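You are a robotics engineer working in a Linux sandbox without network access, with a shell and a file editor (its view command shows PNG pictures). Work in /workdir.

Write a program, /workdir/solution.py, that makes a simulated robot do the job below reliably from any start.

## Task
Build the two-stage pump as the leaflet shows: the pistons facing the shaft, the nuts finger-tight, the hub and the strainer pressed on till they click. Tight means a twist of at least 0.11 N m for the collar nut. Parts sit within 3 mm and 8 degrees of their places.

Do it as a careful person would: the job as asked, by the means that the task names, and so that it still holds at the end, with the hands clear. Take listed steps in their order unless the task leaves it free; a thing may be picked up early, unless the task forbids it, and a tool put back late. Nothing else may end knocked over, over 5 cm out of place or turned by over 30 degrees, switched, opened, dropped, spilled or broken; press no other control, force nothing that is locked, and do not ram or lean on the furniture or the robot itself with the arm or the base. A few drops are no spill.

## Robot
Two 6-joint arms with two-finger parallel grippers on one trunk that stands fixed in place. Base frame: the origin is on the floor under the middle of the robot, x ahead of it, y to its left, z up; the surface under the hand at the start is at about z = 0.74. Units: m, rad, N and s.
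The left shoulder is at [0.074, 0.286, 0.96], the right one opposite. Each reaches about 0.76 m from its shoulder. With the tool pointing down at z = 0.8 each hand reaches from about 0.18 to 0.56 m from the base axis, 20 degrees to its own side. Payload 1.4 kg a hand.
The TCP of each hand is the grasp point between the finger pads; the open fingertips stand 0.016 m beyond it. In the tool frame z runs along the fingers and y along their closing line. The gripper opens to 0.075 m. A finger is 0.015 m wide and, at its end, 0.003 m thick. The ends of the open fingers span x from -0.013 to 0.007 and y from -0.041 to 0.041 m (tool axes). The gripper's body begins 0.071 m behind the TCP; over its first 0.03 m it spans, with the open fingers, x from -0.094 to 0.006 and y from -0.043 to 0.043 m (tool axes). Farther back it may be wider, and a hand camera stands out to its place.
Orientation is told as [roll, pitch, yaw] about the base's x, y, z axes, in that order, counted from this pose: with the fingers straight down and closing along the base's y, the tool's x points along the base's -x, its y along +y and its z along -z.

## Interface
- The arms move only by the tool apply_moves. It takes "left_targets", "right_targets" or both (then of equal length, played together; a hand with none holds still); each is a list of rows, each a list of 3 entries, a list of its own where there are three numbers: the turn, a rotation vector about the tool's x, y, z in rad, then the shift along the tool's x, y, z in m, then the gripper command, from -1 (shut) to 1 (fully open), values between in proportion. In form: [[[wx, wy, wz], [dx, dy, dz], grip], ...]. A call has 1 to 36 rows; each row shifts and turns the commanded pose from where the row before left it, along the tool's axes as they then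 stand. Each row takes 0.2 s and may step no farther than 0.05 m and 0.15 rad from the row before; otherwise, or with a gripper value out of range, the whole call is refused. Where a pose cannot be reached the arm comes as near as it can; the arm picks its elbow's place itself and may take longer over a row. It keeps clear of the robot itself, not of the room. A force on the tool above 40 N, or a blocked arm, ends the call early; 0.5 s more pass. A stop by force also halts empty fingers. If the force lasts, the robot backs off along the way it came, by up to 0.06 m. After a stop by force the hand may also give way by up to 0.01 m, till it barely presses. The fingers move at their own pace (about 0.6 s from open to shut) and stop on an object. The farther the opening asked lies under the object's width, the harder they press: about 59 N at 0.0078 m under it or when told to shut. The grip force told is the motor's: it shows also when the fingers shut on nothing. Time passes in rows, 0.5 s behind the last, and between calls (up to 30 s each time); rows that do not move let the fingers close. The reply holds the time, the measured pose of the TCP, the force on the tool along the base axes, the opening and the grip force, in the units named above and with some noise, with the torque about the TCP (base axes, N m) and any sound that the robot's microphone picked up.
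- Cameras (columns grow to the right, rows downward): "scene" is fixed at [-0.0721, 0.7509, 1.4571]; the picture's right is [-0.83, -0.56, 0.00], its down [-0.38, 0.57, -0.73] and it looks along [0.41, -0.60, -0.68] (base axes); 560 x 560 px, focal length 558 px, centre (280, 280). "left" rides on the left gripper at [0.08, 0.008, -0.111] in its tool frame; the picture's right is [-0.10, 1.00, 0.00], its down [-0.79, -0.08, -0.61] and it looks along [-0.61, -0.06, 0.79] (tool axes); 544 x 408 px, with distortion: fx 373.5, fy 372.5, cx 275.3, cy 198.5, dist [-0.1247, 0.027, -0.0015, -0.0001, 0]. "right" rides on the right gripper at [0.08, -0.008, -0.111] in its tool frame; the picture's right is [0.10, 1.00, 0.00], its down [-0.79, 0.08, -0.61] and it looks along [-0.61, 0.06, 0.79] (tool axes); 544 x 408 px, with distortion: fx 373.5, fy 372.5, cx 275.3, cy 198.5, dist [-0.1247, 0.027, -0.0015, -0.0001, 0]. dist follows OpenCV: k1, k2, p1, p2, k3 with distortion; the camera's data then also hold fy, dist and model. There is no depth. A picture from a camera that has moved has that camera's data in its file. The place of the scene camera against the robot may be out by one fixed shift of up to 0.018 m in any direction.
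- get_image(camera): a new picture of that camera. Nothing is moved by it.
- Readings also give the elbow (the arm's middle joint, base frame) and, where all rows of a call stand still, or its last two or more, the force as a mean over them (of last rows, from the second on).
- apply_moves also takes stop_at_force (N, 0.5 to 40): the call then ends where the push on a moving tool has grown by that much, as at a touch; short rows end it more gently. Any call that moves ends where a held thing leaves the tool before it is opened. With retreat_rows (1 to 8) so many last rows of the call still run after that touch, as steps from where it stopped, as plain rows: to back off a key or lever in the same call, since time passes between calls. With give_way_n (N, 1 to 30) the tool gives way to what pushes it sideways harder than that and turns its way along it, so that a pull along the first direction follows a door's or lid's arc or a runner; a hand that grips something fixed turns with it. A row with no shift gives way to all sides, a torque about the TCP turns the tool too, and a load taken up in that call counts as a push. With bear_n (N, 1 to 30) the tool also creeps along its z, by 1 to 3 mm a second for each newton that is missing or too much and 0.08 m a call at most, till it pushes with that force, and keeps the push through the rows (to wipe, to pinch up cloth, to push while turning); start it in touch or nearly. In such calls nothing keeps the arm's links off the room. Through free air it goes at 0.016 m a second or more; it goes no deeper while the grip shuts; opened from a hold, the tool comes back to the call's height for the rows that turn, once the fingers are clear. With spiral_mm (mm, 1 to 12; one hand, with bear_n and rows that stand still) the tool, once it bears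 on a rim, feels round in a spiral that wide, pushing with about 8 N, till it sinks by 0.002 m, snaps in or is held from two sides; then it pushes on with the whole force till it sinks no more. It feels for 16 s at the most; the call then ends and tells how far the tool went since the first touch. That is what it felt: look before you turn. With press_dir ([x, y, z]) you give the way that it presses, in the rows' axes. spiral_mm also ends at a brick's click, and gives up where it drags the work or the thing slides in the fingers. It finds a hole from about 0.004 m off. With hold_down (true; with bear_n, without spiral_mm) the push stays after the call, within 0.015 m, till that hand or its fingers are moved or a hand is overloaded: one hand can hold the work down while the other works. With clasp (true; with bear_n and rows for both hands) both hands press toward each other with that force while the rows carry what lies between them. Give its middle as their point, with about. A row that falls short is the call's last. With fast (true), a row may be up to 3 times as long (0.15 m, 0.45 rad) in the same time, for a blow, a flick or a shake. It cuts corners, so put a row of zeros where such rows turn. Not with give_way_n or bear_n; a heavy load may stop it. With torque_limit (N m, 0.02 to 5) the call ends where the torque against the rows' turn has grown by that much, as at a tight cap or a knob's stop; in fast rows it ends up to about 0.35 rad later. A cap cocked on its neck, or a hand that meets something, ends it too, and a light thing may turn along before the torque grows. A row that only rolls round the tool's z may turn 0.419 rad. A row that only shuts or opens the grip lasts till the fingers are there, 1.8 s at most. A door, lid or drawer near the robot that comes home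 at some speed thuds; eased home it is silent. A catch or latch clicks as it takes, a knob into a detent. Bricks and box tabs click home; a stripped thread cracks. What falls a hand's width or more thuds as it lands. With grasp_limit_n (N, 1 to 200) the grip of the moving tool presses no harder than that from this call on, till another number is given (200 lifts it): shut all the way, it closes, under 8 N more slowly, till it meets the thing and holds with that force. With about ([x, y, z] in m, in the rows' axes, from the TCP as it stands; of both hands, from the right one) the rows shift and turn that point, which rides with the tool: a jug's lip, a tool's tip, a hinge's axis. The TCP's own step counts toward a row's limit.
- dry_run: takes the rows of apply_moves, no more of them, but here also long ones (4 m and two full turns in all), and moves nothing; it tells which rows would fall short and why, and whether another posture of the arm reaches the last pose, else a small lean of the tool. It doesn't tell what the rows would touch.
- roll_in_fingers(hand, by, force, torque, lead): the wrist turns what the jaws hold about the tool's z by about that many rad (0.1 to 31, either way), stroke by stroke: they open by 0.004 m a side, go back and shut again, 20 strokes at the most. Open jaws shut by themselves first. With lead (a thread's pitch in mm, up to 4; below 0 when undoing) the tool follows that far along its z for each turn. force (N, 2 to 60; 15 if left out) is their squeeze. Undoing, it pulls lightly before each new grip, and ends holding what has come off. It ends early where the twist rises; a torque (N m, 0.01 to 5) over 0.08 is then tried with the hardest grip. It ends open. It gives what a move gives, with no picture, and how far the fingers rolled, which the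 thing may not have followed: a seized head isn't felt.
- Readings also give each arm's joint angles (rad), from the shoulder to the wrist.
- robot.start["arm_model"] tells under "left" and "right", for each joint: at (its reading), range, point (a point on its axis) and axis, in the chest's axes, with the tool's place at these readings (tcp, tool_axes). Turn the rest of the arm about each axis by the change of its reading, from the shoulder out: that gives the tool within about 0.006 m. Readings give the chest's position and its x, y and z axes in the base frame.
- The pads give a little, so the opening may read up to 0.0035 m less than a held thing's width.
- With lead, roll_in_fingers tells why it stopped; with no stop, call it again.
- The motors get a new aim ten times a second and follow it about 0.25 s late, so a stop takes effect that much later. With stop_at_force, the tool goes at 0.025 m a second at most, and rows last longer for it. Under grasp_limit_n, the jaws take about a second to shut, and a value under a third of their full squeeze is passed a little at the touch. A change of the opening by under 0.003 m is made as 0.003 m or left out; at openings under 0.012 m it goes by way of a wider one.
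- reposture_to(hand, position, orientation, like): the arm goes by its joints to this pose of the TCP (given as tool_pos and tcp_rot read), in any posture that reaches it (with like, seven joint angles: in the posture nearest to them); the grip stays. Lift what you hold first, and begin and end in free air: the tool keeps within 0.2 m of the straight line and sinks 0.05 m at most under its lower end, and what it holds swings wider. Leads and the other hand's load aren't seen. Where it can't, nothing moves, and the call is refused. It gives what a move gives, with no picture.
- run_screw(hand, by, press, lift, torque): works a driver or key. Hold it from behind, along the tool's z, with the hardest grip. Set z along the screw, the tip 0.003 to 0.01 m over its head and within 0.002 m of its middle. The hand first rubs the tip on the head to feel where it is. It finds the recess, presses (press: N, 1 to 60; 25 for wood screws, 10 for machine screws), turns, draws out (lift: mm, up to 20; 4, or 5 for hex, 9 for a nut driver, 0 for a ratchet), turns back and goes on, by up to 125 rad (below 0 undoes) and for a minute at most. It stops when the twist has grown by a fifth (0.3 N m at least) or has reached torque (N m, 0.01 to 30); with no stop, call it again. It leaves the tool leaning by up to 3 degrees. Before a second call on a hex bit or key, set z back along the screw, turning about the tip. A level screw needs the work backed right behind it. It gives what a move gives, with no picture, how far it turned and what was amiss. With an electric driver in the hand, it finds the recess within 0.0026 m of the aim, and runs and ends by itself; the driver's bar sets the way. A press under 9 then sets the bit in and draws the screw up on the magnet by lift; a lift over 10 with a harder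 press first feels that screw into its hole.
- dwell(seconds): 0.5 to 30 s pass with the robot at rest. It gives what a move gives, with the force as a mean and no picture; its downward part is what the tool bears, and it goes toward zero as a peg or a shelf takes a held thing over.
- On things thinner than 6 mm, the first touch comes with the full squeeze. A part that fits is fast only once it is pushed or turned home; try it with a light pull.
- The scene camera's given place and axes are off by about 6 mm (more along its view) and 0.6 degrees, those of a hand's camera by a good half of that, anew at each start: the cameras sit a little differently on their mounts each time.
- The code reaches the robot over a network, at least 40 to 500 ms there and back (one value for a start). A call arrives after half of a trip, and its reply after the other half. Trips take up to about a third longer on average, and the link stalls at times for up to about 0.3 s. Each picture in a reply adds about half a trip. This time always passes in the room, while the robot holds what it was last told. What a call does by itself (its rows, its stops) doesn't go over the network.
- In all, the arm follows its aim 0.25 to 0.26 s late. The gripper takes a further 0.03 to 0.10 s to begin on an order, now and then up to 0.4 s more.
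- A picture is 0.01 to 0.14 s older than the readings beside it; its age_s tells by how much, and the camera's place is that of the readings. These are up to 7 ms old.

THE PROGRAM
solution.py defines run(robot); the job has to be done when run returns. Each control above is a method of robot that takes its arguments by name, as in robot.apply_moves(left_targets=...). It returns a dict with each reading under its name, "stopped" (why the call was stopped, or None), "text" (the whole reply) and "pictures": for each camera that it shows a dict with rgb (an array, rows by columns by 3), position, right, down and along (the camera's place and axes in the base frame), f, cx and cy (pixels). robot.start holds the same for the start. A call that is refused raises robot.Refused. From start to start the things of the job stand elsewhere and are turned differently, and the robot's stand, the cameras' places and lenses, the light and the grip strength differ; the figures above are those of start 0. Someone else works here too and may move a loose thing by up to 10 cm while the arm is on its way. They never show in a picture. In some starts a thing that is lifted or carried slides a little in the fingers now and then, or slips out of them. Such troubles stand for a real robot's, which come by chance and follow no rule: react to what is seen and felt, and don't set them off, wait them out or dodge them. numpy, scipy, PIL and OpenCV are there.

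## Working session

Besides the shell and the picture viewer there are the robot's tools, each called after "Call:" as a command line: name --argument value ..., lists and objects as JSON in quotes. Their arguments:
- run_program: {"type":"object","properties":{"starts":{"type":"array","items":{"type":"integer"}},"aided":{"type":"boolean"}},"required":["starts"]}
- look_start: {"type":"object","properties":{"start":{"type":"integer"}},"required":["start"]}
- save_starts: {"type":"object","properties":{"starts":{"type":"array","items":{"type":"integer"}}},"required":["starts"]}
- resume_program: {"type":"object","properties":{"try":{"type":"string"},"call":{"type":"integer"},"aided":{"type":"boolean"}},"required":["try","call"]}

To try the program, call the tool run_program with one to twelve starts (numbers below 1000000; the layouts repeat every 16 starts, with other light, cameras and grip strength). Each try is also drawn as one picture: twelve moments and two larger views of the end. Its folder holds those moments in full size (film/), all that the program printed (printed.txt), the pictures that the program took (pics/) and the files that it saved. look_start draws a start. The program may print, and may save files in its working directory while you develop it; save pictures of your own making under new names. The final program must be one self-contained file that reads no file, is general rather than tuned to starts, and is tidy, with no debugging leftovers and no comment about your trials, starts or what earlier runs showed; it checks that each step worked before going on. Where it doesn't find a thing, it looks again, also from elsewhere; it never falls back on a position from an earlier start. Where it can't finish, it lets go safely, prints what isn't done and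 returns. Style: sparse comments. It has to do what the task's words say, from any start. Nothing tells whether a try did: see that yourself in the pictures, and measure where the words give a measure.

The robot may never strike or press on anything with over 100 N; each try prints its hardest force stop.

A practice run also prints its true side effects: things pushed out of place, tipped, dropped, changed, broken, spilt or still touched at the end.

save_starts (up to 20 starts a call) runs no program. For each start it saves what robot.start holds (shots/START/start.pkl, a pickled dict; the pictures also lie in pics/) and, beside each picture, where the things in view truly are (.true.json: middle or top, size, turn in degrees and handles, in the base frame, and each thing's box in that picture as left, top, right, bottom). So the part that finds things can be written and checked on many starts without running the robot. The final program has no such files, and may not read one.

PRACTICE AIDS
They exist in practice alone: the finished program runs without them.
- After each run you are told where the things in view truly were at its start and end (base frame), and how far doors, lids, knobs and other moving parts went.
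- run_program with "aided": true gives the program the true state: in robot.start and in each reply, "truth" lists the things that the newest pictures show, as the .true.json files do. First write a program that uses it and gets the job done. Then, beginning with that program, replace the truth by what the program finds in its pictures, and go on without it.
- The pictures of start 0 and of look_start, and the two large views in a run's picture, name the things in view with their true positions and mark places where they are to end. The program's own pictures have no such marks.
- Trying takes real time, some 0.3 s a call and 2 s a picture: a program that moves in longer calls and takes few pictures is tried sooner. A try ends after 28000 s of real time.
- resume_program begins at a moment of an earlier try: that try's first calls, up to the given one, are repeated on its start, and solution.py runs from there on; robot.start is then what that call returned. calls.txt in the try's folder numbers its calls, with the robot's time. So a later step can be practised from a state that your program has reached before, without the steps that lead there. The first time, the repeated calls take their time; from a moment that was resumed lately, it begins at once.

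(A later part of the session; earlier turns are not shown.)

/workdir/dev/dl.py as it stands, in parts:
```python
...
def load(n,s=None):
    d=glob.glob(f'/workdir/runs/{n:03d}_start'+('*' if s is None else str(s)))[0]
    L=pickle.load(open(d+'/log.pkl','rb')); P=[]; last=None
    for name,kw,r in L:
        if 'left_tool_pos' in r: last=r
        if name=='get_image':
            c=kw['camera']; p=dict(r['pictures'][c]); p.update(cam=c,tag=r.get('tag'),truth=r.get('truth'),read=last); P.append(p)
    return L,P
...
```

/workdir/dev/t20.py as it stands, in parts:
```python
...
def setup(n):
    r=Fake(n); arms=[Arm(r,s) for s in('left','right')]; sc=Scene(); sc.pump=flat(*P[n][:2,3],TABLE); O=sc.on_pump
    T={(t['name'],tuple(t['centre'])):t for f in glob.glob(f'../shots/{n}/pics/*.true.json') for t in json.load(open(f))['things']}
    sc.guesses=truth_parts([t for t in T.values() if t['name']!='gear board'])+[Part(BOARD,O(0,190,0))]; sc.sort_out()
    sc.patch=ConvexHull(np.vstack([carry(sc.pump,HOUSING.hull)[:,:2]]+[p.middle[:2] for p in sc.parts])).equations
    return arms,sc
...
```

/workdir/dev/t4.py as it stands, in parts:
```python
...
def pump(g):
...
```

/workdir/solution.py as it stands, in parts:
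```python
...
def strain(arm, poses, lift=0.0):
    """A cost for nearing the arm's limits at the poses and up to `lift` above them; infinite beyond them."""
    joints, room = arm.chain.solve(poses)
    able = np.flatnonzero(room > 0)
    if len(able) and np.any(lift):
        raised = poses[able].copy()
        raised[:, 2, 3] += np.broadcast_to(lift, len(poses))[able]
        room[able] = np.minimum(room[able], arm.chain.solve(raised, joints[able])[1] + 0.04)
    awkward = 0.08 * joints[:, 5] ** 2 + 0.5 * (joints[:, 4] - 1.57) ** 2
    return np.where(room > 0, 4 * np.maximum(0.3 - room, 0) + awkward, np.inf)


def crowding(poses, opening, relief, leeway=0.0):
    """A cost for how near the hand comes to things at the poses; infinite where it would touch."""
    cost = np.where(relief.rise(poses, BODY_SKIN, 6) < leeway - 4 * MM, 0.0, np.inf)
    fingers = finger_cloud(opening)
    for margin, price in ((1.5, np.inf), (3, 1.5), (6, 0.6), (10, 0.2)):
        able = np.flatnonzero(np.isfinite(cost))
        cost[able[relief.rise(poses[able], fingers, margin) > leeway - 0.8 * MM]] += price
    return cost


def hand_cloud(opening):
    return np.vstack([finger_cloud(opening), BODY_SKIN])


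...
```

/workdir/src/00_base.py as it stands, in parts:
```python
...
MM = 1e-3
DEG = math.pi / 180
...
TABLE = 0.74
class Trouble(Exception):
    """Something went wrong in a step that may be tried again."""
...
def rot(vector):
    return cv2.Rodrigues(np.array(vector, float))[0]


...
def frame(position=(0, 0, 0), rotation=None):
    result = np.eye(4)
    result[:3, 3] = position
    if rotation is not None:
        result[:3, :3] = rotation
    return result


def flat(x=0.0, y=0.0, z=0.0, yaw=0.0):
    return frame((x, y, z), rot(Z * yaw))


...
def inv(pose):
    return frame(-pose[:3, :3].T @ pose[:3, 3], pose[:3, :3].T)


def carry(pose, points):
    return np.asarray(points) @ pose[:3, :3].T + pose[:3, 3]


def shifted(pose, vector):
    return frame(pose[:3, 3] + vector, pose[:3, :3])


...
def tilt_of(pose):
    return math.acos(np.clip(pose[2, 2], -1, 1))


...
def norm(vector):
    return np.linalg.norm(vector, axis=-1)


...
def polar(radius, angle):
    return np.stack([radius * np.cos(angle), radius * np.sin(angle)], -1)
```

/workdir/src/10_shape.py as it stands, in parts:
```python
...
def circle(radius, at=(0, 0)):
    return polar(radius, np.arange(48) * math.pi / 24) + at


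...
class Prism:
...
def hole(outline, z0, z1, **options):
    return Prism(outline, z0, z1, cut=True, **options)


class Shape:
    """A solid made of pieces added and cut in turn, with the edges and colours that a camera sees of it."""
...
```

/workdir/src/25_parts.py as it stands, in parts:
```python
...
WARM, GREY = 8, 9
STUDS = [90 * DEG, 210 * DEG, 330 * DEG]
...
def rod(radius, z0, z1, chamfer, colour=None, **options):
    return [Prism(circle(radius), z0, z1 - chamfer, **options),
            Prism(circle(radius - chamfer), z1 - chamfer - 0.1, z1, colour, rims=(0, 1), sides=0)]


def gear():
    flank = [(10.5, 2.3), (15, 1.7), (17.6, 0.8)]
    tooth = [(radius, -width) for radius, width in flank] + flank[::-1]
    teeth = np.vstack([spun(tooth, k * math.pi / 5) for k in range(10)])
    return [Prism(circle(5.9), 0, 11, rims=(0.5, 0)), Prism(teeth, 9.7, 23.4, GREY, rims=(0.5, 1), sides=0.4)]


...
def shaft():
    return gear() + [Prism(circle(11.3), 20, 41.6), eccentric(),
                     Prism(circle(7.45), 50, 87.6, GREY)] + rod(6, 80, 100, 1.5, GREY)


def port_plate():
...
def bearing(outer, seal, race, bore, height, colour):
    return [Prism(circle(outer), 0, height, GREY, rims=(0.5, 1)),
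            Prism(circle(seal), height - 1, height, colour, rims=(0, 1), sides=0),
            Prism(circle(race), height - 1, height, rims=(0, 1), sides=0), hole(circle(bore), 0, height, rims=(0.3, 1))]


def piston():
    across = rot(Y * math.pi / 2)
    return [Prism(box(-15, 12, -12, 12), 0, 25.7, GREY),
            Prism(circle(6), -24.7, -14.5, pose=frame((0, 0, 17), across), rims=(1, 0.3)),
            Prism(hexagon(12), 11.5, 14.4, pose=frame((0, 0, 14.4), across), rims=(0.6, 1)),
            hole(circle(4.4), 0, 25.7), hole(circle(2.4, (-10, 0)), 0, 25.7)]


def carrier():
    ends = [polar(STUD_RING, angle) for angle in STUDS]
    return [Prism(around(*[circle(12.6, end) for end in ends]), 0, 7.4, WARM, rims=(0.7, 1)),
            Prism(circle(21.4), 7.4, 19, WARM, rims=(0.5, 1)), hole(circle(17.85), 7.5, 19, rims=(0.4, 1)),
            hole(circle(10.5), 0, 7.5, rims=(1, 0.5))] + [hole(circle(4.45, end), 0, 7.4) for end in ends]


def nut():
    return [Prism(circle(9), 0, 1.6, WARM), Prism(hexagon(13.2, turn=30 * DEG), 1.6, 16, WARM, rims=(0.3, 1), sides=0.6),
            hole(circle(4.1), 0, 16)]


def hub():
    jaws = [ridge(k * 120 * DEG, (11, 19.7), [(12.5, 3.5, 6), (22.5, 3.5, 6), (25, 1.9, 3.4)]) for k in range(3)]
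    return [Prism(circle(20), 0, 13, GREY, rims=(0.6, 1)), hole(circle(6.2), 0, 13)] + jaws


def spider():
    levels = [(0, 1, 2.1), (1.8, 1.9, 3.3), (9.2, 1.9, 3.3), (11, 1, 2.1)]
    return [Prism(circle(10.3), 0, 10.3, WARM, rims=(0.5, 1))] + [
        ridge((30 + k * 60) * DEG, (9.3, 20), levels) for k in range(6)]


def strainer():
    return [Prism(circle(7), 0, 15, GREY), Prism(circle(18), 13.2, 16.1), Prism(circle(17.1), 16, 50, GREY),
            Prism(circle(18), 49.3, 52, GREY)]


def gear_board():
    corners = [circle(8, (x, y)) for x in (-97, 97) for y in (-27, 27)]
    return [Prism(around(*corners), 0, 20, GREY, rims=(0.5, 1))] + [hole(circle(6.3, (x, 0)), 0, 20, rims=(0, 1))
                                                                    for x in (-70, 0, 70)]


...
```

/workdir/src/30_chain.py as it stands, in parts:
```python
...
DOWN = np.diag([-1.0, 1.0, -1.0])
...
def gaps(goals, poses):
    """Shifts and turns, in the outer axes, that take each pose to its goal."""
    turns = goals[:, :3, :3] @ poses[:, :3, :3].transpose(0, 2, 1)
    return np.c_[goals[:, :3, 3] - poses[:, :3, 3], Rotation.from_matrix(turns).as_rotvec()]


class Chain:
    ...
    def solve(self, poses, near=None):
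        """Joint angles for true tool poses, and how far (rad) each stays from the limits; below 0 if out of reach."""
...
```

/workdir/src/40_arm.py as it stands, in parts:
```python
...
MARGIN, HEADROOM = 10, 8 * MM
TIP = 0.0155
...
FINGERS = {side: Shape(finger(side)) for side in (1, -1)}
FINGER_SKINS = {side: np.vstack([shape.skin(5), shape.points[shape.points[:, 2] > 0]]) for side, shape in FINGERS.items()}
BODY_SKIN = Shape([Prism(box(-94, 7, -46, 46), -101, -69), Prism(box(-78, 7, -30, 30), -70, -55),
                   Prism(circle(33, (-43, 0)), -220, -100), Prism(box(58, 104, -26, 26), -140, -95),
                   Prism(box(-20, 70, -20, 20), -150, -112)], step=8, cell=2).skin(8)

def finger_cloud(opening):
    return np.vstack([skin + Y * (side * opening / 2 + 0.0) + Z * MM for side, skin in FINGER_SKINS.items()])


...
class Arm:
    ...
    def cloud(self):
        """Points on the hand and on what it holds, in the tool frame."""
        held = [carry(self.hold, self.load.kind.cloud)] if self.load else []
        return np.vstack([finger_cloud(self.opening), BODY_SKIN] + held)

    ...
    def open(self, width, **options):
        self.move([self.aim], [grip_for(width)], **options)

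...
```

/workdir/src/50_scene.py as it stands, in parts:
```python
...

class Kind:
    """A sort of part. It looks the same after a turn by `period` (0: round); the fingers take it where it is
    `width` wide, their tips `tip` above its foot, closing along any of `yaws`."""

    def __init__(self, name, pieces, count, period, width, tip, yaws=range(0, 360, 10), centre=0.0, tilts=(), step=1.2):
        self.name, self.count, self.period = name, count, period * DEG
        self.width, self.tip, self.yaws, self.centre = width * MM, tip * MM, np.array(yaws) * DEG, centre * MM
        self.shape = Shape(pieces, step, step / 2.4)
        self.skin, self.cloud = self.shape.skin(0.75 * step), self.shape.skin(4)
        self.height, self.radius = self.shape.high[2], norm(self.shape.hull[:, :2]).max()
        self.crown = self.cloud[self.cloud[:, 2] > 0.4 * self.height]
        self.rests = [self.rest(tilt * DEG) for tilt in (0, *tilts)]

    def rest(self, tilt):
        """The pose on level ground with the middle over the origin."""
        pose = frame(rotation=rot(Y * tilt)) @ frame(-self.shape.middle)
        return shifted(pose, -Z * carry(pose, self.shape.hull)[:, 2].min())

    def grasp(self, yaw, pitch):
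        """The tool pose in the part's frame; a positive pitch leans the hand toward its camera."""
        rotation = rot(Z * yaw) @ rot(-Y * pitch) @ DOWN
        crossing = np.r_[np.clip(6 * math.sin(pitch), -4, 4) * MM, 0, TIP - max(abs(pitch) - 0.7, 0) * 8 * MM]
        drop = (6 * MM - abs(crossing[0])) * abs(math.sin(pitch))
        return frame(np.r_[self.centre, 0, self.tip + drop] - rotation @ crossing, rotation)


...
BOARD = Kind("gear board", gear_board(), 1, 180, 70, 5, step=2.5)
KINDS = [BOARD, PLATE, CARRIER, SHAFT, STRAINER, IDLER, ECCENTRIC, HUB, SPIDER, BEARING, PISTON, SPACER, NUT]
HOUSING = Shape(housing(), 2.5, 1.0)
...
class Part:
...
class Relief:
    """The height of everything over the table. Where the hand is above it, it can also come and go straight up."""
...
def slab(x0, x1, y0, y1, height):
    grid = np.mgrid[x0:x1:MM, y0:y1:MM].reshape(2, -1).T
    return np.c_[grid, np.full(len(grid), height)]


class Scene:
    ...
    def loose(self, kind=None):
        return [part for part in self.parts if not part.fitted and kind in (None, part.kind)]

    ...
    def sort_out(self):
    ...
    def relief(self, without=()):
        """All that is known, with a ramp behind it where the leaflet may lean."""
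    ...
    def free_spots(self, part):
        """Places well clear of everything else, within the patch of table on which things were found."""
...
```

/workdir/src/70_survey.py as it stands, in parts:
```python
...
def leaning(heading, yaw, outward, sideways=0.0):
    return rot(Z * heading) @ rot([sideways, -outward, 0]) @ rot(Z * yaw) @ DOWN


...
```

```bash
cd /workdir
cat runs/012*/printed.txt | tail -60 | cut -c1-220; ls runs; python - <<'E'
import pickle
s=pickle.load(open('shots/0/start.pkl','rb')); print([k for k in s]); print(s['arm_model']['left']['range'], s['arm_model']['left']['at'])
E
```

```text
  99   seated 0.0868 203 [0.0 -0.0 2.1 0.3 0.2 9.9] [0.5 0.4 0.6 8.0 8.3 26.8]
  99 STATE idler real 140 s sim 205
  99 drive shaft left 0.00876 pitch 0 [0.227 0.158 0.790]
 102   part 0.53 333 [-4.1 6.7 2.1 0.0 0.0 38.9] [0.3 0.4 1.0 0.0 0.0 11.5]
 105   part 0.527 335 [0.4 1.1 0.8 0.0 0.0 3.8] [0.3 0.4 0.9 0.0 0.0 11.2]
 116   part 0.548 338 [-0.236 0.531 0.085 0.000 0.000 1.007] [0.2 0.3 0.5 0.0 0.0 9.6]
 117   closed 0.0143 [1.3 -0.3 -0.8 -0.0 0.6 -2.5] [0.600 -0.600 -0.500]
 119   held 0.575 256 [0.1 0.1 -0.1 -1.0 -1.8 1.3] [0.6 0.1 0.9 3.6 6.1 9.1]
 127   pump 0.615 461 [-0.4 -0.3 1.1 -3.3 0.5 -1.3] [0.3 0.3 0.3 2.2 2.9 2.1]
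 127   held 0.535 256 [-0.120 -0.025 0.221 -0.198 0.488 1.153] [0.6 0.1 0.9 3.6 6.3 9.3]
 127   align [0.1 -0.3 -42.9 -5.6 -1.5 -2.6]
 128   lower True 21 [0.3 -1.8 -21.0 -1.4 3.5 -4.5] [-0.7 0.7 -1.9] 
 133   pump 0.624 444 [0.285 0.825 0.110 -1.294 -0.825 1.012] [0.2 0.2 0.2 1.9 2.6 1.8]
 133   held 0.565 257 [-0.101 0.013 0.136 -0.830 1.378 -1.380] [0.6 0.1 0.9 3.7 6.2 9.2]
 133   align [0.0 1.0 -17.4 0.9 -3.3 -1.0]
 139   pump 0.622 441 [0.8 0.5 -0.6 0.3 -1.5 -0.2] [0.2 0.2 0.2 1.9 2.6 1.8]
 139   held 0.559 257 [-0.034 -0.006 0.031 -0.160 0.563 -0.493] [0.6 0.1 0.9 3.7 6.2 9.2]
 139   align [1.2 0.3 -18.6 0.0 -2.6 2.4]
 142   pump 0.613 439 [0.3 -0.1 0.1 -0.4 -1.5 1.6] [0.2 0.2 0.2 2.0 2.6 1.9]
 142   held 0.561 257 [-0.023 -0.006 0.053 0.009 -0.246 0.283] [0.6 0.1 0.9 3.7 6.2 9.2]
 142   align [0.8 -0.0 -18.5 0.4 -2.2 2.0]
 142   stop -0.004
 143   lower False 1.34 [0.4 0.2 -1.3 0.4 -2.3 2.0] [-2.8 2.3 -1.6] 
 144   borne 0.145 [3.2 -1.2 11.9] 
 145   pump 0.634 437 [-0.3 -0.2 -1.4 1.5 1.8 0.3] [0.2 0.2 0.2 1.8 2.5 1.7]
 145   held 0.611 219 [-0.1 0.1 0.0 -2.3 2.3 1.5] [0.6 0.1 0.9 3.9 6.3 9.9]
 145   at [-0.1 -0.2 -1.5 -1.0 -2.4 3.4]
 150   pump 0.638 507 [-0.4 -0.1 1.3 -1.6 -1.8 -1.8] [0.3 0.2 0.3 2.0 2.6 1.9]
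 150   seated 0.569 303 [0.2 -0.1 1.6 -3.8 -2.9 -2.5] [0.3 0.2 1.0 3.5 4.6 12.4]
 150 STATE shaft real 196 s sim 264
 150 port plate left 0.602 pitch 8 [0.286 0.496 0.749]
 153   part 0.0829 591 [-9.5 3.0 -0.7 0.0 -0.0 -81.1] [0.2 0.3 0.5 0.0 0.0 12.5]
 156   part 0.077 551 [-0.8 -0.0 -1.8 -0.0 -0.0 32.2] [0.2 0.3 0.4 0.0 0.0 11.0]
 160   stopped [0.000 -0.000 0.004] [-0.4 -1.0 2.5]
 165   part 0.0759 544 [1.0 1.3 -1.2 0.0 0.0 -31.4] [0.2 0.2 0.4 0.0 0.0 11.4]
 166   closed 0.0403 [-1.0 -2.5 3.0 8.8 -10.1 29.0] [-0.5 -0.8 5.3]
 168   held 0.653 484 [-8.9 -0.4 -3.7 -0.2 -7.4 -2.1] [0.1 0.1 0.2 3.8 3.6 11.3]
 177   pump 0.649 171 [0.9 -0.3 0.0 -2.8 5.6 1.9] [0.5 0.7 0.5 7.1 3.7 4.5]
 177   held 0.621 481 [-1.8 0.2 0.7 -1.9 -9.3 1.1] [0.1 0.1 0.2 3.9 3.6 10.7]
 177   align [-1.2 1.8 -79.4 7.7 8.2 4.4]
 184   pump 0.67 177 [0.8 1.1 -0.5 0.5 3.0 3.5] [0.5 0.7 0.5 7.1 3.6 4.4]
 184   held 0.632 479 [0.003 -0.008 -0.020 -0.247 0.290 0.875] [0.1 0.2 0.2 3.9 3.7 12.1]
 184   align [-0.1 1.1 -80.5 2.3 0.4 3.2]
 188   pump 0.637 180 [0.4 -0.1 0.4 -0.3 1.8 1.5] [0.5 0.7 0.5 7.2 3.7 4.4]
 188   held 0.621 481 [-0.0 -0.0 0.1 -0.2 -0.4 -2.4] [0.1 0.1 0.2 3.9 3.7 10.6]
 188   align [0.5 -0.1 -78.8 -2.5 0.9 -5.5]
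 189   lower True 56.1 [-0.4 0.2 -56.1 -2.6 0.8 -5.5] [-1.7 0.2 -2.0] stops so far: 1, the hardest at 40 N
 192   pump 0.639 189 [-0.0 -0.8 0.1 4.6 1.8 0.7] [0.5 0.7 0.4 8.7 3.8 4.0]
 192   held 0.627 460 [-0.005 -0.005 -0.038 -0.013 0.733 -0.355] [0.1 0.2 0.2 3.9 3.7 12.3]
 192   align [-0.2 -0.7 -52.0 2.3 4.0 -1.8]
 192   stop -0.004
 193   lower False 49.7 [-1.4 -0.0 -49.7 4.1 7.0 -1.3] [-1.200 0.000 0.600] stops so far: 1, the hardest at 40 N
 194   borne 48.2 [-0.6 0.1 10.8] stops so far: 1, the hardest at 40 N
 195   spiral 48.2 [0.7 -2.4 8.7] the left tool went since the first touch: [-0.0004, 0.0002, -0.0006] stops so far: 1, the hardest at 40 N
 196   pump 0.632 190 [0.0 1.0 -1.3 6.7 4.8 1.9] [0.4 0.6 0.4 8.6 3.8 3.9]
 196   held 0.63 458 [-0.3 0.1 -0.7 -0.8 13.0 -1.2] [0.1 0.2 0.2 3.9 3.6 12.3]
 196   at [-1.5 0.7 -50.0 -2.6 4.7 -5.0]
 201   pump 0.162 808 [0.5 -0.9 0.6 0.1 2.3 -1.3] [0.6 0.7 0.4 6.5 4.0 3.9]
 201   seated 0.0308 462 [0.0 -0.2 7.1 -1.0 0.1 -34.5] [0.3 0.4 0.8 7.7 8.4 21.8]
 201 STATE plate real 279 s sim 345
002_start1
003_start14
004_start14
005_start14
006_start14
007_start14
008_start11
008_start9
009_start14
010_start14
011_start14
012_start14
013_start12
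013_start7
013_start9
['stopped', 'text', 'time_s', 'left_tool_pos', 'left_tcp_rot', 'left_wrist_force', 'left_wrist_torque', 'left_opening', 'left_grip_force', 'left_joint angles', 'left_elbow', 'right_tool_pos', 'right_tcp_rot', 'right_wrist_force', 'right_wrist_torque', 'right_opening', 'right_grip_force', 'right_joint angles', 'right_elbow', 'chest position', 'chest axes', 'pictures', 'arm_model']
[[-2.58309, 3.01942], [-1.53589, 2.05949], [0.0, 0.0], [0.03491, 3.05433], [-1.53589, 1.53589], [0.03491, 3.10669], [-2.05949, 2.05949]] [0.76131, 0.28484, 0.0, 1.43047, 1.42209, 1.57603, 0.75555]
```

```bash
cd /workdir/dev; cat > t21.py <<'E'
from t20 import *
arms,sc=setup(0); a=arms[0]; ch=a.chain
for el in (0.45,0.3,0.15,0.0):
  ch.range[2,0]=el
  for yaw in (0,90,110):
    row=[]
    for lean in (0,10,20,30,40,50):
        rs=np.arange(0.4,0.76,0.003); poses=np.array([frame(np.r_[ch.shoulder[:2]+polar(r,-.3),0.757],leaning(-.3,yaw*DEG,lean*DEG)) for r in rs])
        j,room=ch.solve(poses); k=np.flatnonzero(room>0); row.append('%.3f(%.2f)'%(rs[k[-1]],j[k[-1],2]) if len(k) else '-')
    print(el,yaw,*row)
print(j[k[-1]],ch.range.T)
E
python t21.py; cat ../runs/010*/printed.txt | cut -c1-250 | tail -40
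```

```text
0.45 0 0.484(0.57) 0.526(0.57) 0.568(0.59) 0.610(0.58) 0.649(0.59) 0.685(0.57)
0.45 90 0.526(0.57) 0.568(0.57) 0.607(0.62) 0.646(0.61) 0.682(0.56) 0.709(0.58)
0.45 110 0.541(0.58) 0.583(0.58) 0.622(0.61) 0.661(0.57) 0.691(0.61) 0.718(0.57)
0.3 0 0.487(0.49) 0.529(0.49) 0.574(0.41) 0.616(0.40) 0.655(0.42) 0.688(0.49)
0.3 90 0.529(0.49) 0.571(0.49) 0.613(0.46) 0.652(0.44) 0.685(0.48) 0.712(0.50)
0.3 110 0.544(0.50) 0.586(0.50) 0.628(0.45) 0.664(0.49) 0.697(0.45) 0.721(0.49)
0.15 0 0.490(0.36) 0.532(0.37) 0.574(0.41) 0.616(0.40) 0.655(0.42) 0.691(0.36)
0.15 90 0.532(0.37) 0.574(0.37) 0.616(0.29) 0.652(0.44) 0.688(0.34) 0.715(0.39)
0.15 110 0.547(0.39) 0.589(0.38) 0.628(0.45) 0.667(0.36) 0.697(0.45) 0.724(0.36)
0.0 0 0.490(0.36) 0.532(0.37) 0.574(0.41) 0.616(0.40) 0.655(0.42) 0.691(0.36)
0.0 90 0.532(0.37) 0.574(0.37) 0.616(0.29) 0.652(0.44) 0.688(0.34) 0.715(0.39)
0.0 110 0.547(0.39) 0.589(0.38) 0.631(0.24) 0.667(0.36) 0.700(0.24) 0.724(0.36)
[0.23 1.63 0.36 0.28 1.52 1.87] [[-2.58 -1.54  0.   -1.54  0.03 -2.06]
 [ 3.02  2.06  3.05  1.54  3.11  2.06]]
down5 43.1 [ 0.2 -0.4  0.8 -5.2 -2.  -0.6] [1.1, 0.1, 1.3]
down5 44.5 [-0.7 -0.1  1.2 -4.5 -0.2 -0.6] [0.3, 0.4, -0.1]
stop3 50.0 [0.3575 0.1235 0.8009] cmd [0.3575 0.1238 0.785 ] [0.007, -0.002, -0.404] [2.1, -1.0, 3.7] stopped in row 17 (left hand): the force on the tool changed by as much as was asked; the commanded pose now lies on the row's line, as far along as
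still 51.0 [0.3574 0.1236 0.8009] cmd [0.3575 0.1238 0.785 ] [0.007, -0.002, -0.405] [1.5, -0.9, 2.1] None []
still 52.0 [0.3574 0.1236 0.8009] cmd [0.3575 0.1238 0.785 ] [0.007, -0.002, -0.405] [1.8, -0.3, 2.8] None []
down2 52.9 [0.3575 0.1234 0.8004] cmd [0.3575 0.1238 0.783 ] [0.007, -0.002, -0.405] [-1.5, 2.1, 4.2] None []
down2 53.9 [0.3582 0.125  0.8001] cmd [0.3575 0.1238 0.781 ] [0.005, -0.005, -0.4] [2.6, -1.4, 9.0] None []
down2 54.9 [0.3579 0.1248 0.7998] cmd [0.3575 0.1238 0.779 ] [0.005, -0.009, -0.4] [1.2, -1.9, 11.5] None []
up3 55.8 [0.3577 0.1246 0.8004] cmd [0.3575 0.1238 0.782 ] [0.005, -0.009, -0.401] [3.0, -1.1, 6.9] None []
up3 56.8 [0.3573 0.1249 0.8013] cmd [0.3575 0.1238 0.785 ] [0.005, -0.007, -0.401] [-0.4, -0.2, -1.1] None []
up3 57.8 [0.3573 0.1243 0.8029] cmd [0.3575 0.1238 0.788 ] [0.005, -0.005, -0.4] [-1.1, -0.4, 0.1] None []
up3 58.8 [0.3571 0.1244 0.8056] cmd [0.3575 0.1238 0.791 ] [0.005, -0.004, -0.4] [-0.6, -0.4, -0.9] None []
up3 59.7 [0.357  0.1255 0.8089] cmd [0.3575 0.1238 0.794 ] [0.005, -0.005, -0.398] [1.3, -1.1, -0.8] None []
back 60.9 [0.358  0.1225 0.8593] cmd [0.3575 0.1238 0.86  ] [0.0, 0.004, -0.401] [0.8, 0.6, -0.6] None []
stop8 65.3 [0.3582 0.1226 0.801 ] cmd [0.3575 0.1238 0.785 ] [0.0, 0.0, -0.4] [-0.3, -0.2, 1.5] stopped in row 18 (left hand): the force on the tool changed by as much as was asked; the commanded pose now lies on the row's line, as far along as the t
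still 66.2 [0.3582 0.1226 0.801 ] cmd [0.3575 0.1238 0.785 ] [0.0, 0.0, -0.4] [0.4, 0.6, 2.1] None []
still 67.2 [0.3582 0.1226 0.801 ] cmd [0.3575 0.1238 0.785 ] [0.0, 0.0, -0.4] [0.3, 0.6, 1.7] None []
down2 68.2 [0.3577 0.1218 0.8009] cmd [0.3575 0.1238 0.783 ] [0.0, 0.0, -0.401] [0.8, -2.1, 4.8] None []
down2 69.2 [0.3577 0.1218 0.8004] cmd [0.3575 0.1238 0.781 ] [0.0, 0.0, -0.401] [1.8, -1.0, 10.6] None []
down2 70.1 [0.3582 0.1228 0.7996] cmd [0.3575 0.1238 0.779 ] [0.0, 0.0, -0.399] [2.2, -0.2, 11.6] None []
up3 71.1 [0.3576 0.1221 0.8005] cmd [0.3575 0.1238 0.782 ] [0.0, 0.0, -0.402] [-0.7, 0.8, 5.2] None []
up3 72.0 [0.3579 0.1224 0.8011] cmd [0.3575 0.1238 0.785 ] [0.0, 0.0, -0.402] [-0.9, -0.1, 1.4] None []
up3 73.0 [0.3577 0.1228 0.8018] cmd [0.3575 0.1238 0.788 ] [0.0, 0.002, -0.402] [-0.1, -0.3, -1.0] None []
up3 74.0 [0.3576 0.1224 0.804 ] cmd [0.3575 0.1238 0.791 ] [0.002, 0.002, -0.402] [0.5, -1.2, -0.7] None []
up3 75.0 [0.3574 0.1226 0.8077] cmd [0.3575 0.1238 0.794 ] [0.0, 0.002, -0.402] [0.2, -0.1, -1.1] None []
back 76.1 [0.3586 0.1241 0.8579] cmd [0.3575 0.1238 0.86  ] [0.002, 0.004, -0.398] [-1.1, 0.2, 0.1] None []
bear5 80.0 [0.358  0.1238 0.8004] cmd [0.3575 0.1238 0.815 ] [0.0, 0.0, -0.398] [0.3, -0.5, 7.8] None []
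still 81.0 [0.358  0.1238 0.8004] cmd [0.3575 0.1238 0.815 ] [0.0, 0.0, -0.398] [0.4, -0.3, 7.1] None []
up3 82.0 [0.358  0.1238 0.8014] cmd [0.3575 0.1238 0.818 ] [0.0, 0.0, -0.398] [-0.1, -1.5, 1.2] None []
up3 83.0 [0.3577 0.1241 0.8024] cmd [0.3575 0.1238 0.821 ] [0.0, 0.002, -0.398] [-0.4, 0.7, -0.3] None []
up3 83.9 [0.3585 0.124  0.8055] cmd [0.3575 0.1238 0.824 ] [0.0, 0.002, -0.398] [0.2, 0.1, -0.9] None []
bear20 86.7 [0.3587 0.1237 0.7985] cmd [0.3575 0.1238 0.824 ] [0.0, 0.002, -0.398] [0.4, -1.5, 21.5] None []
still 87.7 [0.3587 0.1237 0.7985] cmd [0.3575 0.1238 0.824 ] [0.0, 0.002, -0.398] [-0.1, -1.3, 21.0] None []
up3 88.6 [0.3588 0.1234 0.7994] cmd [0.3575 0.1238 0.827 ] [0.0, 0.0, -0.398] [1.1, -1.0, 16.9] None []
up3 89.6 [0.3591 0.1233 0.7999] cmd [0.3575 0.1238 0.83  ] [0.0, 0.002, -0.398] [-0.6, 0.5, 8.9] None []
up3 90.6 [0.3591 0.1231 0.8002] cmd [0.3575 0.1238 0.833 ] [0.0, 0.0, -0.398] [1.2, -0.4, 7.5] None []
back 91.7 [0.3568 0.1254 0.8529] cmd [0.3575 0.1238 0.86  ] [0.0, 0.003, -0.398] [0.0, -1.0, -0.7] None []
spiral 111.0 [0.3567 0.1227 0.8001] cmd [0.3575 0.1238 0.815 ] [0.007, 0.003, -0.416] [2.8, -0.5, 10.0] None ['the left tool went since the first touch: [-0.0001, 0.0, 0.0]']
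still 112.0 [0.3567 0.1227 0.8   ] cmd [0.3575 0.1238 0.815 ] [0.007, 0.003, -0.416] [2.8, -0.4, 9.7] None []
back 113.6 [0.3566 0.1227 0.905 ] cmd [0.3575 0.1238 0.91  ] [-0.007, 0.0, -0.394] [0.0, 0.5, -1.2] None []
```

```bash
cd /workdir; python - <<'E'
import re
s=open('src/50_scene.py').read()
a=s.index('class Kind:'); b=s.index('KINDS = [')
s=s[:a]+'''class Grasp:
    """A tool pose in a part's frame, with the opening that holds the part and the one that passes it."""

    def __init__(self, pose, width, opening, price=0.0):
        self.pose, self.width, self.opening, self.price = pose, width, opening, price


class Grip:
    """Two faces of a part, `width` apart along y about `at`, that the fingertips may pass from `top` down to `low`.
    The part offers them again turned by each of `yaws`."""

    def __init__(self, width, low, top, yaws=range(0, 360, 10), at=(0, 0), slack=4.5):
        self.width, self.low, self.top, self.slack = np.array([width, low, top, slack]) * MM
        self.yaws, self.at = np.array(yaws) * DEG, np.array(at) * MM

    def grasps(self, yaws, pitch, roll=0.0, flip=0.0, rise=0.0, price=0.0):
        """A positive pitch leans the hand toward its camera; a roll lifts one finger above the other."""
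        cos, sin = math.cos(roll), math.sin(roll)
        depth = min(self.top - self.low - rise - self.slack * sin, (self.width * sin + 8 * MM) / cos if roll else 1)
        width, bite = self.width * cos + depth * sin, depth * cos - self.width * sin
        rotation = rot(X * roll) @ rot(Z * flip) @ rot(-Y * pitch) @ DOWN
        crossing = np.r_[np.clip(6 * math.sin(pitch), -4, 4) * MM, 0, TIP - max(abs(pitch) - 0.7, 0) * 8 * MM]
        drop = (6 * MM - abs(crossing[0])) * abs(math.sin(pitch))
        middle = np.r_[self.at + [0, (width * cos - self.width) / 2], self.top - depth + width * sin / 2 + drop]
        pose, price = frame(middle - rotation @ crossing, rotation), price + max(0.0, 6 - bite / MM) * 0.5
        return [Grasp(flat(yaw=yaw) @ pose, width, width + 2 * self.slack, price) for yaw in yaws if bite > 2.4 * MM]


def wall(outer, inner, low, top):
    """The grip with one finger in a ring's bore."""
    inner = math.sqrt(inner ** 2 - 36)
    return Grip(outer - inner, low, top, range(0, 360, 15), (0, -(outer + inner) / 2), slack=3.2)


class Kind:
    """A sort of part. It looks the same after a turn by `period` (0: round). It is fitted by its first grip."""

    def __init__(self, name, pieces, count, period, grips, tilts=(), step=1.2):
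        self.name, self.count, self.period, self.grips = name, count, period * DEG, grips
        self.shape = Shape(pieces, step, step / 2.4)
        self.skin, self.cloud = self.shape.skin(0.75 * step), self.shape.skin(4)
        self.height, self.radius = self.shape.high[2], norm(self.shape.hull[:, :2]).max()
        self.crown = self.cloud[self.cloud[:, 2] > 0.4 * self.height]
        self.rests = [self.rest(tilt * DEG) for tilt in (0, *tilts)]

    def rest(self, tilt):
        """The pose on level ground with the middle over the origin."""
        pose = frame(rotation=rot(Y * tilt)) @ frame(-self.shape.middle)
        return shifted(pose, -Z * carry(pose, self.shape.hull)[:, 2].min())


IDLER = Kind("idler gear", gear() + rod(6, 20, 41.5, 1.5, GREY), 1, 36, [Grip(12, 26, 40)])
SHAFT = Kind("drive shaft", shaft(), 1, 36, [Grip(15, 62, 87)], tilts=[98])
PLATE = Kind("port plate", port_plate(), 1, 360, [Grip(37, 9, 17.6), wall(18.4, 11.8, 8, 17.6)])
ECCENTRIC = Kind("eccentric bearing", bearing(20, 16.4, 12.6, 9.85, 13.8, WARM), 1, 0,
                 [Grip(40, 3, 13.8), wall(20, 9.85, 1, 13.8)])
PISTON = Kind("piston element", piston(), 3, 360,
              [Grip(24, 11, 25.7, (0, 180), (-1, 0)), Grip(39.1, 10, 22, (90,), (0, 5.1))])
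CARRIER = Kind("bearing carrier", carrier(), 1, 120, [Grip(43, 10, 19), wall(21.4, 17.85, 8.5, 19)])
NUT = Kind("collar nut", nut(), 3, 60, [Grip(13, 4.5, 16, range(30, 360, 60)), Grip(14, 3, 16, range(0, 180, 15))])
BEARING = Kind("shaft bearing", bearing(17.5, 14.8, 10.5, 7.7, 10.8, GREY), 1, 0,
               [Grip(35, 3, 10.8), wall(17.5, 7.7, 0.5, 10.8)])
SPACER = Kind("bronze spacer", [Prism(circle(11.9), 0, 9.7, WARM, rims=(0.6, 1)), hole(circle(7.8), 0, 9.7, rims=(0.3, 1))],
              1, 0, [Grip(24, 2.5, 9.7), wall(11.9, 7.8, 0.5, 9.7)])
HUB = Kind("coupling hub", hub(), 1, 120, [Grip(40, 3.5, 13), Grip(8.7, 14, 24, (90, 210, 330), (0, -15.3), 3.5)])
STRAINER = Kind("suction strainer", strainer(), 1, 0, [Grip(35, 30, 52)], tilts=[90])
SPIDER = Kind("drive spider", spider(), 1, 60,
              [Grip(40, 3.5, 10.3, range(0, 360, 60)), Grip(6.3, 0.5, 10.3, range(30, 360, 60), (18, 0), 3)])
BOARD = Kind("gear board", gear_board(), 1, 180, [], step=2.5)
'''+s[b:]
open('src/50_scene.py','w').write(s)
E
cat > src/60_plan.py <<'E'
# ---------------------------------------------------------------- choosing arm, grasp and pose

class Seat:
    """Where a part belongs. On its way down it has to find a hole or pin `mouth` mm above the goal; the hand may
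    let go up to `leeway` mm short of it. The goals move with the `anchor`, if there is one."""

    def __init__(self, kind, goals, mouth, leeway=0, anchor=None):
        self.kind, self.goals, self.mouth, self.leeway = kind, np.array(goals), mouth * MM, leeway * MM
        self.anchor = anchor


class Plan:
    def __init__(self, cost, arm, part, grasp, goal):
        self.cost, self.arm, self.part, self.grasp, self.goal, self.final = cost, arm, part, grasp, goal, False


def cheapest(plans):
    return min((plan for plan in plans if plan and plan.cost < np.inf), key=lambda plan: plan.cost, default=None)


@functools.cache
def level_grasps(kind):
    grip = kind.grips[0]
    return [grasp for pitch in (0, 7, 14, 20, 26, 32, 40, -12, -24) for grasp in grip.grasps(grip.yaws, pitch * DEG)]


@functools.cache
def rough_grasps(kind):
    """Also shallow, steep and lopsided ones, which do for fetching a part from an awkward place."""
    grasps, first = list(level_grasps(kind)), kind.grips[0]
    for pitch in (46, 52, 60, -36):
        grasps += first.grasps(first.yaws, pitch * DEG)
    for grip in kind.grips:
        for flip in (0, math.pi)[:1 if len(grip.yaws) > 30 else 2]:
            for pitch in (0, 14, 26, 38, -14):
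                for rise in (0, 11.5 * MM - grip.low)[:1 + (grip.low < 10 * MM)]:
                    grasps += grip.grasps(grip.yaws, pitch * DEG, 0, flip, rise, 1.0)
        for flip in (0, math.pi):
            for pitch in (0, 14, 26, -14):
                for roll in (12, 20, 27, 33):
                    grasps += grip.grasps(grip.yaws, pitch * DEG, roll * DEG, flip, 0, 1.5 + (roll / 22) ** 2)
    return grasps


def grasps_of(part, rough=False):
    if part.upright:
        return rough_grasps(part.kind) if rough else level_grasps(part.kind)
    under, grip = math.atan2(-part.pose[2, 1], -part.pose[2, 0]), part.kind.grips[0]
    return [grasp for lean in np.arange(38, 125, 4) * DEG
            for grasp in grip.grasps([under], lean) + grip.grasps([under + math.pi], -lean)]


def lean_cost(poses):
    pitch = np.arcsin(np.clip(-poses[:, 2, 0], -1, 1))
    return np.where(pitch < -0.02, 0.3 + np.abs(pitch / (36 * DEG)) ** 2, np.abs(pitch / (28 * DEG)) ** 2.3)


def strain(arm, poses, lift=0.0):
    """A cost for nearing the arm's limits at the poses and up to `lift` above them; infinite beyond them."""
    joints, room = arm.chain.solve(poses)
    able = np.flatnonzero(room > 0)
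    if len(able) and np.any(lift):
        raised = poses[able].copy()
        raised[:, 2, 3] += np.broadcast_to(lift, len(poses))[able]
        room[able] = np.minimum(room[able], arm.chain.solve(raised, joints[able])[1] + 0.03)
    awkward = 0.08 * joints[:, 5] ** 2 + 0.5 * (joints[:, 4] - 1.57) ** 2
    return np.where(room > 0, 4 * np.maximum(0.3 - room, 0) + awkward, np.inf)


def crowding(poses, openings, relief, leeway=0.0):
    """A cost for how near the hand comes to things at the poses; infinite where it would touch."""
    cost = np.where(relief.rise(poses, BODY_SKIN, 6) < leeway - 4 * MM, 0.0, np.inf)
    for side, skin in FINGER_SKINS.items():
        fingers = poses.copy()
        fingers[:, :3, 3] += poses[:, :3, 1] * side * np.reshape(openings, (-1, 1)) / 2
        for margin, price in ((1.5, np.inf), (3, 1.0), (6, 0.4), (10, 0.15)):
            able = np.flatnonzero(np.isfinite(cost))
            cost[able[relief.rise(fingers[able], skin, margin) > leeway]] += price
    return cost


def pose_costs(arm, kind, places, grasps, others, leeway=0.0):
    """For each place of a part (rows) and each grasp (columns), the cost of having the hand there."""
    poses = (places[:, None] @ np.array([grasp.pose for grasp in grasps])).reshape(-1, 4, 4)
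    cost = np.full(len(poses), np.inf)
    away = poses[:, :2, 3] - arm.chain.shoulder[:2]
    spin = np.arctan2(-poses[:, 0, 1], poses[:, 1, 1]) - np.arctan2(away[:, 1], away[:, 0])
    able = np.flatnonzero((poses[:, 2, 2] < -0.4) & (np.cos(spin) > -0.6) & (norm(away - 0.25 * poses[:, :2, 2]) < 0.56))
    lift = np.repeat(others.rise(places, kind.cloud, MARGIN), len(grasps))[able]
    cost[able] = strain(arm, poses[able], np.maximum(lift, 0.02) + HEADROOM) + lean_cost(poses[able])
    able = np.flatnonzero(np.isfinite(cost))
    cost[able] += crowding(poses[able], np.tile([grasp.opening for grasp in grasps], len(places))[able], others, leeway)
    return cost.reshape(len(places), len(grasps))


class Planner:
    def __init__(self, arms, scene):
        self.arms, self.scene, self.failed = arms, scene, []

    def picks(self, arm, part, others, rough=False):
        """The grasps by which the arm can take the part, the cheapest first, and their costs."""
        grasps = grasps_of(part, rough)
        cost = pose_costs(arm, part.kind, part.pose[None], grasps, others)[0] + [grasp.price for grasp in grasps]
        poses = part.pose @ np.array([grasp.pose for grasp in grasps])
        for owner, pose in self.failed:
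            gap = gaps(poses, pose[None])
            cost += 1.2 * (norm(gap[:, :3]) < 0.02) * (norm(gap[:, 3:]) < 0.4) * (owner is arm)
        order = np.argsort(cost)[:np.isfinite(cost).sum()]
        return [grasps[k] for k in order], cost[order]

    def effort(self, part, others, rough=True):
        return min(min(self.picks(arm, part, others, rough)[1], default=np.inf) for arm in self.arms)

    def move(self, part, goals, extra=0.0, leeway=0.0, most=200, rough=False):
        """The cheapest way to take the part to one of the goals, each of which has its own extra cost."""
        others, plans = self.scene.relief([part]), []
        for arm in self.arms:
            grasps, picks = (column[:most] for column in self.picks(arm, part, others, rough))
            if len(grasps) and len(goals):
                cost = pose_costs(arm, part.kind, goals, grasps, others, leeway) + picks + np.reshape(extra, (-1, 1))
                goal, grasp = np.unravel_index(cost.argmin(), cost.shape)
                plans.append(Plan(cost.min(), arm, part, grasps[grasp], goals[goal]))
        return cheapest(plans)

    def place(self, arm, goals, extra=0.0, leeway=0.0):
        """The cheapest goal for what the arm holds, as it holds it."""
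        part, grasp = arm.load, Grasp(inv(arm.hold), arm.opening, arm.opening + 7 * MM)
        if len(goals) == 0:
            return None
        cost = pose_costs(arm, part.kind, goals, [grasp], self.scene.relief([part]), leeway)[:, 0] + extra
        return cheapest([Plan(cost.min(), arm, part, grasp, goals[cost.argmin()])])

    def stands(self, part, upright=True):
        """Poses on free table, with a cost for each. A lying part is to point along an arm's reach."""
        spots, room = self.scene.free_spots(part)
        away = spots[:, None] - [arm.chain.shoulder[:2] for arm in self.arms]
        reach = norm(away)
        cost = 20 * np.maximum(0.06 - room, 0) + 5 * np.abs(reach - 0.36).min(1) + norm(spots - part.middle[:2]) / 2
        chosen = []
        for bias in (0, 8 * np.maximum(reach.max(1) - 0.42, 0), 4 * norm(spots - part.middle[:2])):
            for _ in range(min(4, len(spots))):
                chosen.append(np.argmin(cost + bias + 9 * (norm(spots[:, None] - spots[chosen]) < 0.05).any(1)))
        yaws = np.arange(0, 360, 30 if upright else 180) * DEG
        poses = [flat(*spots[k], TABLE, yaw) if upright else
                 flat(*spots[k], TABLE, yaw + math.atan2(*away[k, reach[k].argmin(), ::-1])) @ part.kind.rests[1]
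                 for k in chosen for yaw in yaws]
        return np.array(poses).reshape(-1, 4, 4), np.repeat(cost[chosen], len(yaws))

    def stages(self, part, seat):
        """Upright poses on free table, with the cost of going on from each to the seat."""
        kind, others, grasps = part.kind, self.scene.relief([part]), level_grasps(part.kind)
        stands, cost = self.stands(part)
        rest = np.full(len(stands), np.inf)
        for arm in self.arms if len(stands) else ():
            seating = pose_costs(arm, kind, seat.goals, grasps, others, seat.leeway).min(0)
            best = np.argsort(seating)[:16]
            rest = np.minimum(rest, (pose_costs(arm, kind, stands, [grasps[k] for k in best], others) + seating[best]).min(1))
        best = np.argsort(cost + rest)[:min(70, np.isfinite(rest).sum())]
        return stands[best], (cost + rest)[best]

    def staging(self, part, seat):
        return self.move(part, *self.stages(part, seat), most=40, rough=True)

    def relaying(self, part, _):
        """The cheapest way to lay a lying part where it can be stood up."""
        return None if part.upright else self.move(part, *self.stands(part, False), most=24)

    def clearing(self, part, _):
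        """The cheapest way to set aside a neighbour that keeps the hand off the part."""
        plans, now = [], self.effort(part, self.scene.relief([part]))
        for other in self.scene.loose():
            if now > 3 and other is not part and other.kind is not BOARD and norm(other.middle - part.middle) < 0.2:
                then = self.effort(part, self.scene.relief([part, other]))
                if then < now - 2:
                    stands, cost = self.stands(other, other.upright)
                    far = norm(stands[:, :2, 3] - part.middle[:2]) > 0.15
                    plans.append(self.move(other, stands[far], cost[far] + then, most=24, rough=True))
        return cheapest(plans)

    def choose(self, seat, parts, direct=True):
        """The next move toward filling the seat with one of the parts."""
        best = cheapest(self.move(part, seat.goals, leeway=seat.leeway) for part in parts if direct and part.upright)
        if best:
            best.final = True
        for detour, price in ((self.staging, 2.0), (self.relaying, 8.0), (self.clearing, 5.0)):
            if not best or best.cost > price + 2:
                plan = cheapest(detour(part, seat) for part in parts)
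                if plan:
                    plan.cost += price
                    best = cheapest([best, plan])
        if not best:
            raise Trouble(f"no way is found to take the {seat.kind.name}")
        return best
E
python - <<'E'
s=open('/workdir/src/40_arm.py').read()
s=s.replace('''FINGER_SKINS = {side: np.vstack([shape.skin(5), shape.points[shape.points[:, 2] > 0]]) for side, shape in FINGERS.items()}''','''FINGER_SKINS = {side: np.vstack([shape.skin(5), shape.points[shape.points[:, 2] > 0]]) + Z * MM
                for side, shape in FINGERS.items()}''')
s=s.replace('''def finger_cloud(opening):
    return np.vstack([skin + Y * (side * opening / 2 + 0.0) + Z * MM for side, skin in FINGER_SKINS.items()])
''','''def hand_cloud(opening):
    return np.vstack([BODY_SKIN] + [skin + Y * side * opening / 2 for side, skin in FINGER_SKINS.items()])
''')
s=s.replace("np.vstack([finger_cloud(self.opening), BODY_SKIN] + held)","np.vstack([hand_cloud(self.opening)] + held)")
open('/workdir/src/40_arm.py','w').write(s)
E
cat > dev/t19.py <<'E'
from t20 import *
A=lambda step,end=360:np.arange(0,end,step)*DEG
def desc(p,seat):
    g=p.part.pose@p.grasp.pose
    return '%s%.1f%s%d%s'%('' if p.part.kind is seat.kind else '('+p.part.kind.name+')',p.cost,p.arm.side[0],round(math.asin(-g[2,0])/DEG),'/%d'%round(math.asin(g[2,1])/DEG) if abs(g[2,1])>.05 else '')+('w%d'%(p.grasp.width*1e3) if p.grasp.width!=p.part.kind.grips[0].width else '')+('' if p.final else '>' if tilt_of(p.goal)<.5 else '~>')
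for n in map(int,sys.argv[1:]):
    arms,sc=setup(n); O=sc.on_pump
    pl=Planner(arms,sc); t=time.time()
    seats=[Seat(IDLER,[O(0,-30,21,a) for a in A(30)],15),Seat(SHAFT,[O(0,0,21,a) for a in A(36)],15),Seat(PLATE,[O(0,0,45.8)],49),Seat(ECCENTRIC,[O(1.5,0,63.6,a) for a in A(30)],13)]
    seats+=[Seat(PISTON,[O(*polar(47,a),52.8,a)],42) for a in STUDS[::-1]]+[Seat(CARRIER,[O(0,0,78.7,a) for a in A(120)],17)]+[Seat(NUT,[O(*polar(47,s),86,a) for a in A(20)],9) for s in STUDS]
    seats+=[Seat(BEARING,[O(0,0,86.3,a) for a in A(30)],22,9),Seat(SPACER,[O(0,0,97.2,a) for a in A(30)],11),Seat(HUB,[O(0,0,107,a) for a in A(30)],14),Seat(STRAINER,[O(-88,0,32.6,a) for a in A(30)],13),Seat(SPIDER,[O(0,0,120,a) for a in A(60)],12,9)]
    out=[]
    built=[np.c_[slab(-.062,.062,-.062,.062,0)[:,:2]@sc.pump[:2,:2].T+sc.pump[:2,3],np.full(124*124,TABLE+.105)]]
    for q in sc.loose():
        if q.kind is BOARD: continue
        now=sc.relief([q]); later=Relief(built,now)
        if pl.effort(q,later,False)>3:
            a,b=pl.effort(q,now),pl.effort(q,later)
            if b>a+1 and b>4:
                seat=[s for s in seats if s.kind is q.kind][0]
                try: p=pl.choose(seat,[q],False); out.append('EARLY '+q.kind.name+' '+desc(p,seat)); p.part.pose=p.goal; sc.sort_out()
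                except Trouble: out.append('EARLY NONE '+q.kind.name)
    for seat in seats:
        s=seat.kind.name.split()[-1][:3]+' '
        for _ in range(4):
            try: p=pl.choose(seat,sc.loose(seat.kind))
            except Trouble as e: s+='NONE' if sc.loose(seat.kind) else '-'; q=(sc.loose(seat.kind)+[Part(seat.kind,0)])[0]; q.pose=seat.goals[0]; q.fitted=True; sc.guesses+=[q]*(q not in sc.guesses); sc.sort_out(); break
            s+=desc(p,seat)
            p.part.pose=p.goal; p.part.fitted=p.final; sc.sort_out()
            if p.final: break
        if '>' in s or 'NONE' in s or p.cost>3: out.append(s)
    print(n,'%.0fs'%(time.time()-t),', '.join(out),flush=True)
E
cd dev; export OMP_NUM_THREADS=1 OPENBLAS_NUM_THREADS=1; (python t19.py 0 1 2 3 4 5 6 7 > ../tmp/a.txt 2>&1 & python t19.py 8 9 10 11 12 13 14 15 > ../tmp/b.txt 2>&1; wait); cat ../tmp/a.txt ../tmp/b.txt
```

```text
0 7s EARLY drive spider 8.1l38w6>, ele 4.0l0w39>0.2l7, nut 5.0r40
1 7s EARLY idler gear 4.4r14>
2 5s ele 2.7r0>0.2l7
3 4s 
4 6s EARLY suction strainer 3.8l20>
5 5s ele 3.3r-12>0.2r0
6 8s ele 4.0r0>1.7l26, ele 3.1r0>0.7l14, nut 3.0r32, str 8.9l36>0.1l7, spi 3.0r32
7 10s EARLY drive shaft 5.4r0/20w18>, EARLY idler gear 3.8r14>, EARLY drive spider 8.5l38w6>, EARLY collar nut 8.3r-13/20w17>, pla 3.3l32
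8 12s EARLY eccentric bearing 6.9l-13/20w15>, EARLY collar nut 8.0l26w14>, car 6.7l0/-27w8>0.4l14, nut 3.3r0>1.2l20, bea 3.4r20>0.4l14, spa 3.1r0>0.7l14, spi 5.1l40
9 8s ele 2.5r0>0.1l0, nut 6.5r26w14>0.7l14, str 7.2r36>0.1l7
10 5s EARLY collar nut 8.5r0/27w17>, sha 3.3l32, ele 3.2r0>0.8l14, nut 3.5r32
11 7s sha 8.5r32>0.1l7
12 14s gea 8.1r-12/-27w16>0.4r14, sha 8.4l8~>8.1l0~>8.1l0~>8.1l0~>, bea 4.3r0w12>0.9r20, ele 4.0r32, ele 4.1r0>1.1l14
13 7s EARLY idler gear 3.0l14>, spa 4.8r40
14 5s ele 2.9r0>0.1l0
15 11s EARLY collar nut 6.0r14w14>, gea 4.7l40, sha 8.3r0~>8.3r0~>8.3r0~>8.3r0~>, ele 3.1r0>0.9r14
```

```bash
cd /workdir/dev; cat > t22.py <<'E'
from t20 import *
A=lambda step,end=360:np.arange(0,end,step)*DEG
for n in (11,15):
    arms,sc=setup(n); O=sc.on_pump; pl=Planner(arms,sc)
    part=sc.loose(SHAFT)[0]; seat=Seat(SHAFT,[O(0,0,21,a) for a in A(36)],15)
    for it in range(2):
        print(n,part.middle,tilt_of(part.pose)/DEG,part.pose[:3,2], carry(part.pose,[0,0,.062]))
        o=sc.relief([part]); st,c=pl.stages(part,seat); print(len(st))
        for a in arms:
            g,pc=pl.picks(a,part,o,True)
            if g:
                cc=pose_costs(a,SHAFT,st,g,o).min(0)
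                print(a.side,' '.join('%d/%d:%.1f,%.1f'%(math.asin(-(part.pose@x.pose)[2,0])/DEG,math.atan2(-x.pose[2,0],-x.pose[2,2])/DEG,p,q) for x,p,q in zip(g,pc,cc)))
        p=pl.relaying(part,0); part.pose=p.goal; sc.sort_out()
E
python t22.py
```

```text
11 [ 0.45 -0.18  0.75] 98.0 [-0.07 -0.99 -0.14] [ 0.45 -0.19  0.75]
70
right 0/-98:0.1,inf 3/-94:0.1,inf 7/-90:0.2,inf 11/-86:0.3,inf -4/-102:0.4,inf 15/-82:0.4,inf -8/-106:0.5,inf -12/-110:0.5,inf -16/-114:0.6,inf 20/-78:0.6,inf -20/-118:0.7,inf 0/98:0.8,inf -15/82:0.8,inf -11/86:0.8,inf -7/90:0.9,inf -20/78:0.9,inf 4/102:0.9,inf 24/-74:0.9,inf -3/94:0.9,inf -24/74:1.0,inf 8/106:1.1,inf -28/70:1.2,inf 28/-70:1.3,inf 12/110:1.3,inf 16/114:1.6,inf 32/-66:1.7,4.3 20/118:2.0,inf 36/-62:2.1,3.8 39/-58:2.7,3.4 44/-54:3.3,3.0
11 [ 0.4  -0.18  0.75] 98.0 [-0.93 -0.33 -0.14] [ 0.39 -0.18  0.75]
70
right 0/-98:0.0,inf 3/-94:0.0,inf 7/-90:0.1,inf 11/-86:0.1,inf 15/-82:0.3,inf -4/-102:0.3,inf -8/-106:0.3,inf -12/-110:0.4,inf 20/-78:0.5,inf -16/-114:0.5,inf 24/-74:0.7,inf -20/-118:0.9,inf 28/-70:1.0,inf 32/-66:1.4,4.3 -23/-121:1.4,inf 36/-62:1.8,3.8 39/-58:2.3,3.4 44/-54:2.9,3.0
15 [ 0.42 -0.23  0.75] 98.0 [ 0.37  0.92 -0.14] [ 0.43 -0.22  0.75]
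70
right 0/98:0.1,inf 4/102:0.1,inf 8/106:0.1,inf 12/110:0.2,inf -3/94:0.4,inf 16/114:0.4,inf -7/90:0.4,inf -11/86:0.5,inf -15/82:0.6,inf 20/118:0.6,inf -20/78:0.7,inf
15 [ 0.4  -0.24  0.75] 98.0 [ 0.98  0.17 -0.14] [ 0.41 -0.24  0.75]
70
right 0/98:0.0,inf 4/102:0.0,inf 8/106:0.1,inf 12/110:0.1,inf 16/114:0.3,inf -3/94:0.3,inf -7/90:0.3,inf -11/86:0.4,inf 20/118:0.5,inf -15/82:0.7,inf 23/121:0.7,inf -20/78:1.4,inf -24/74:2.5,inf
```

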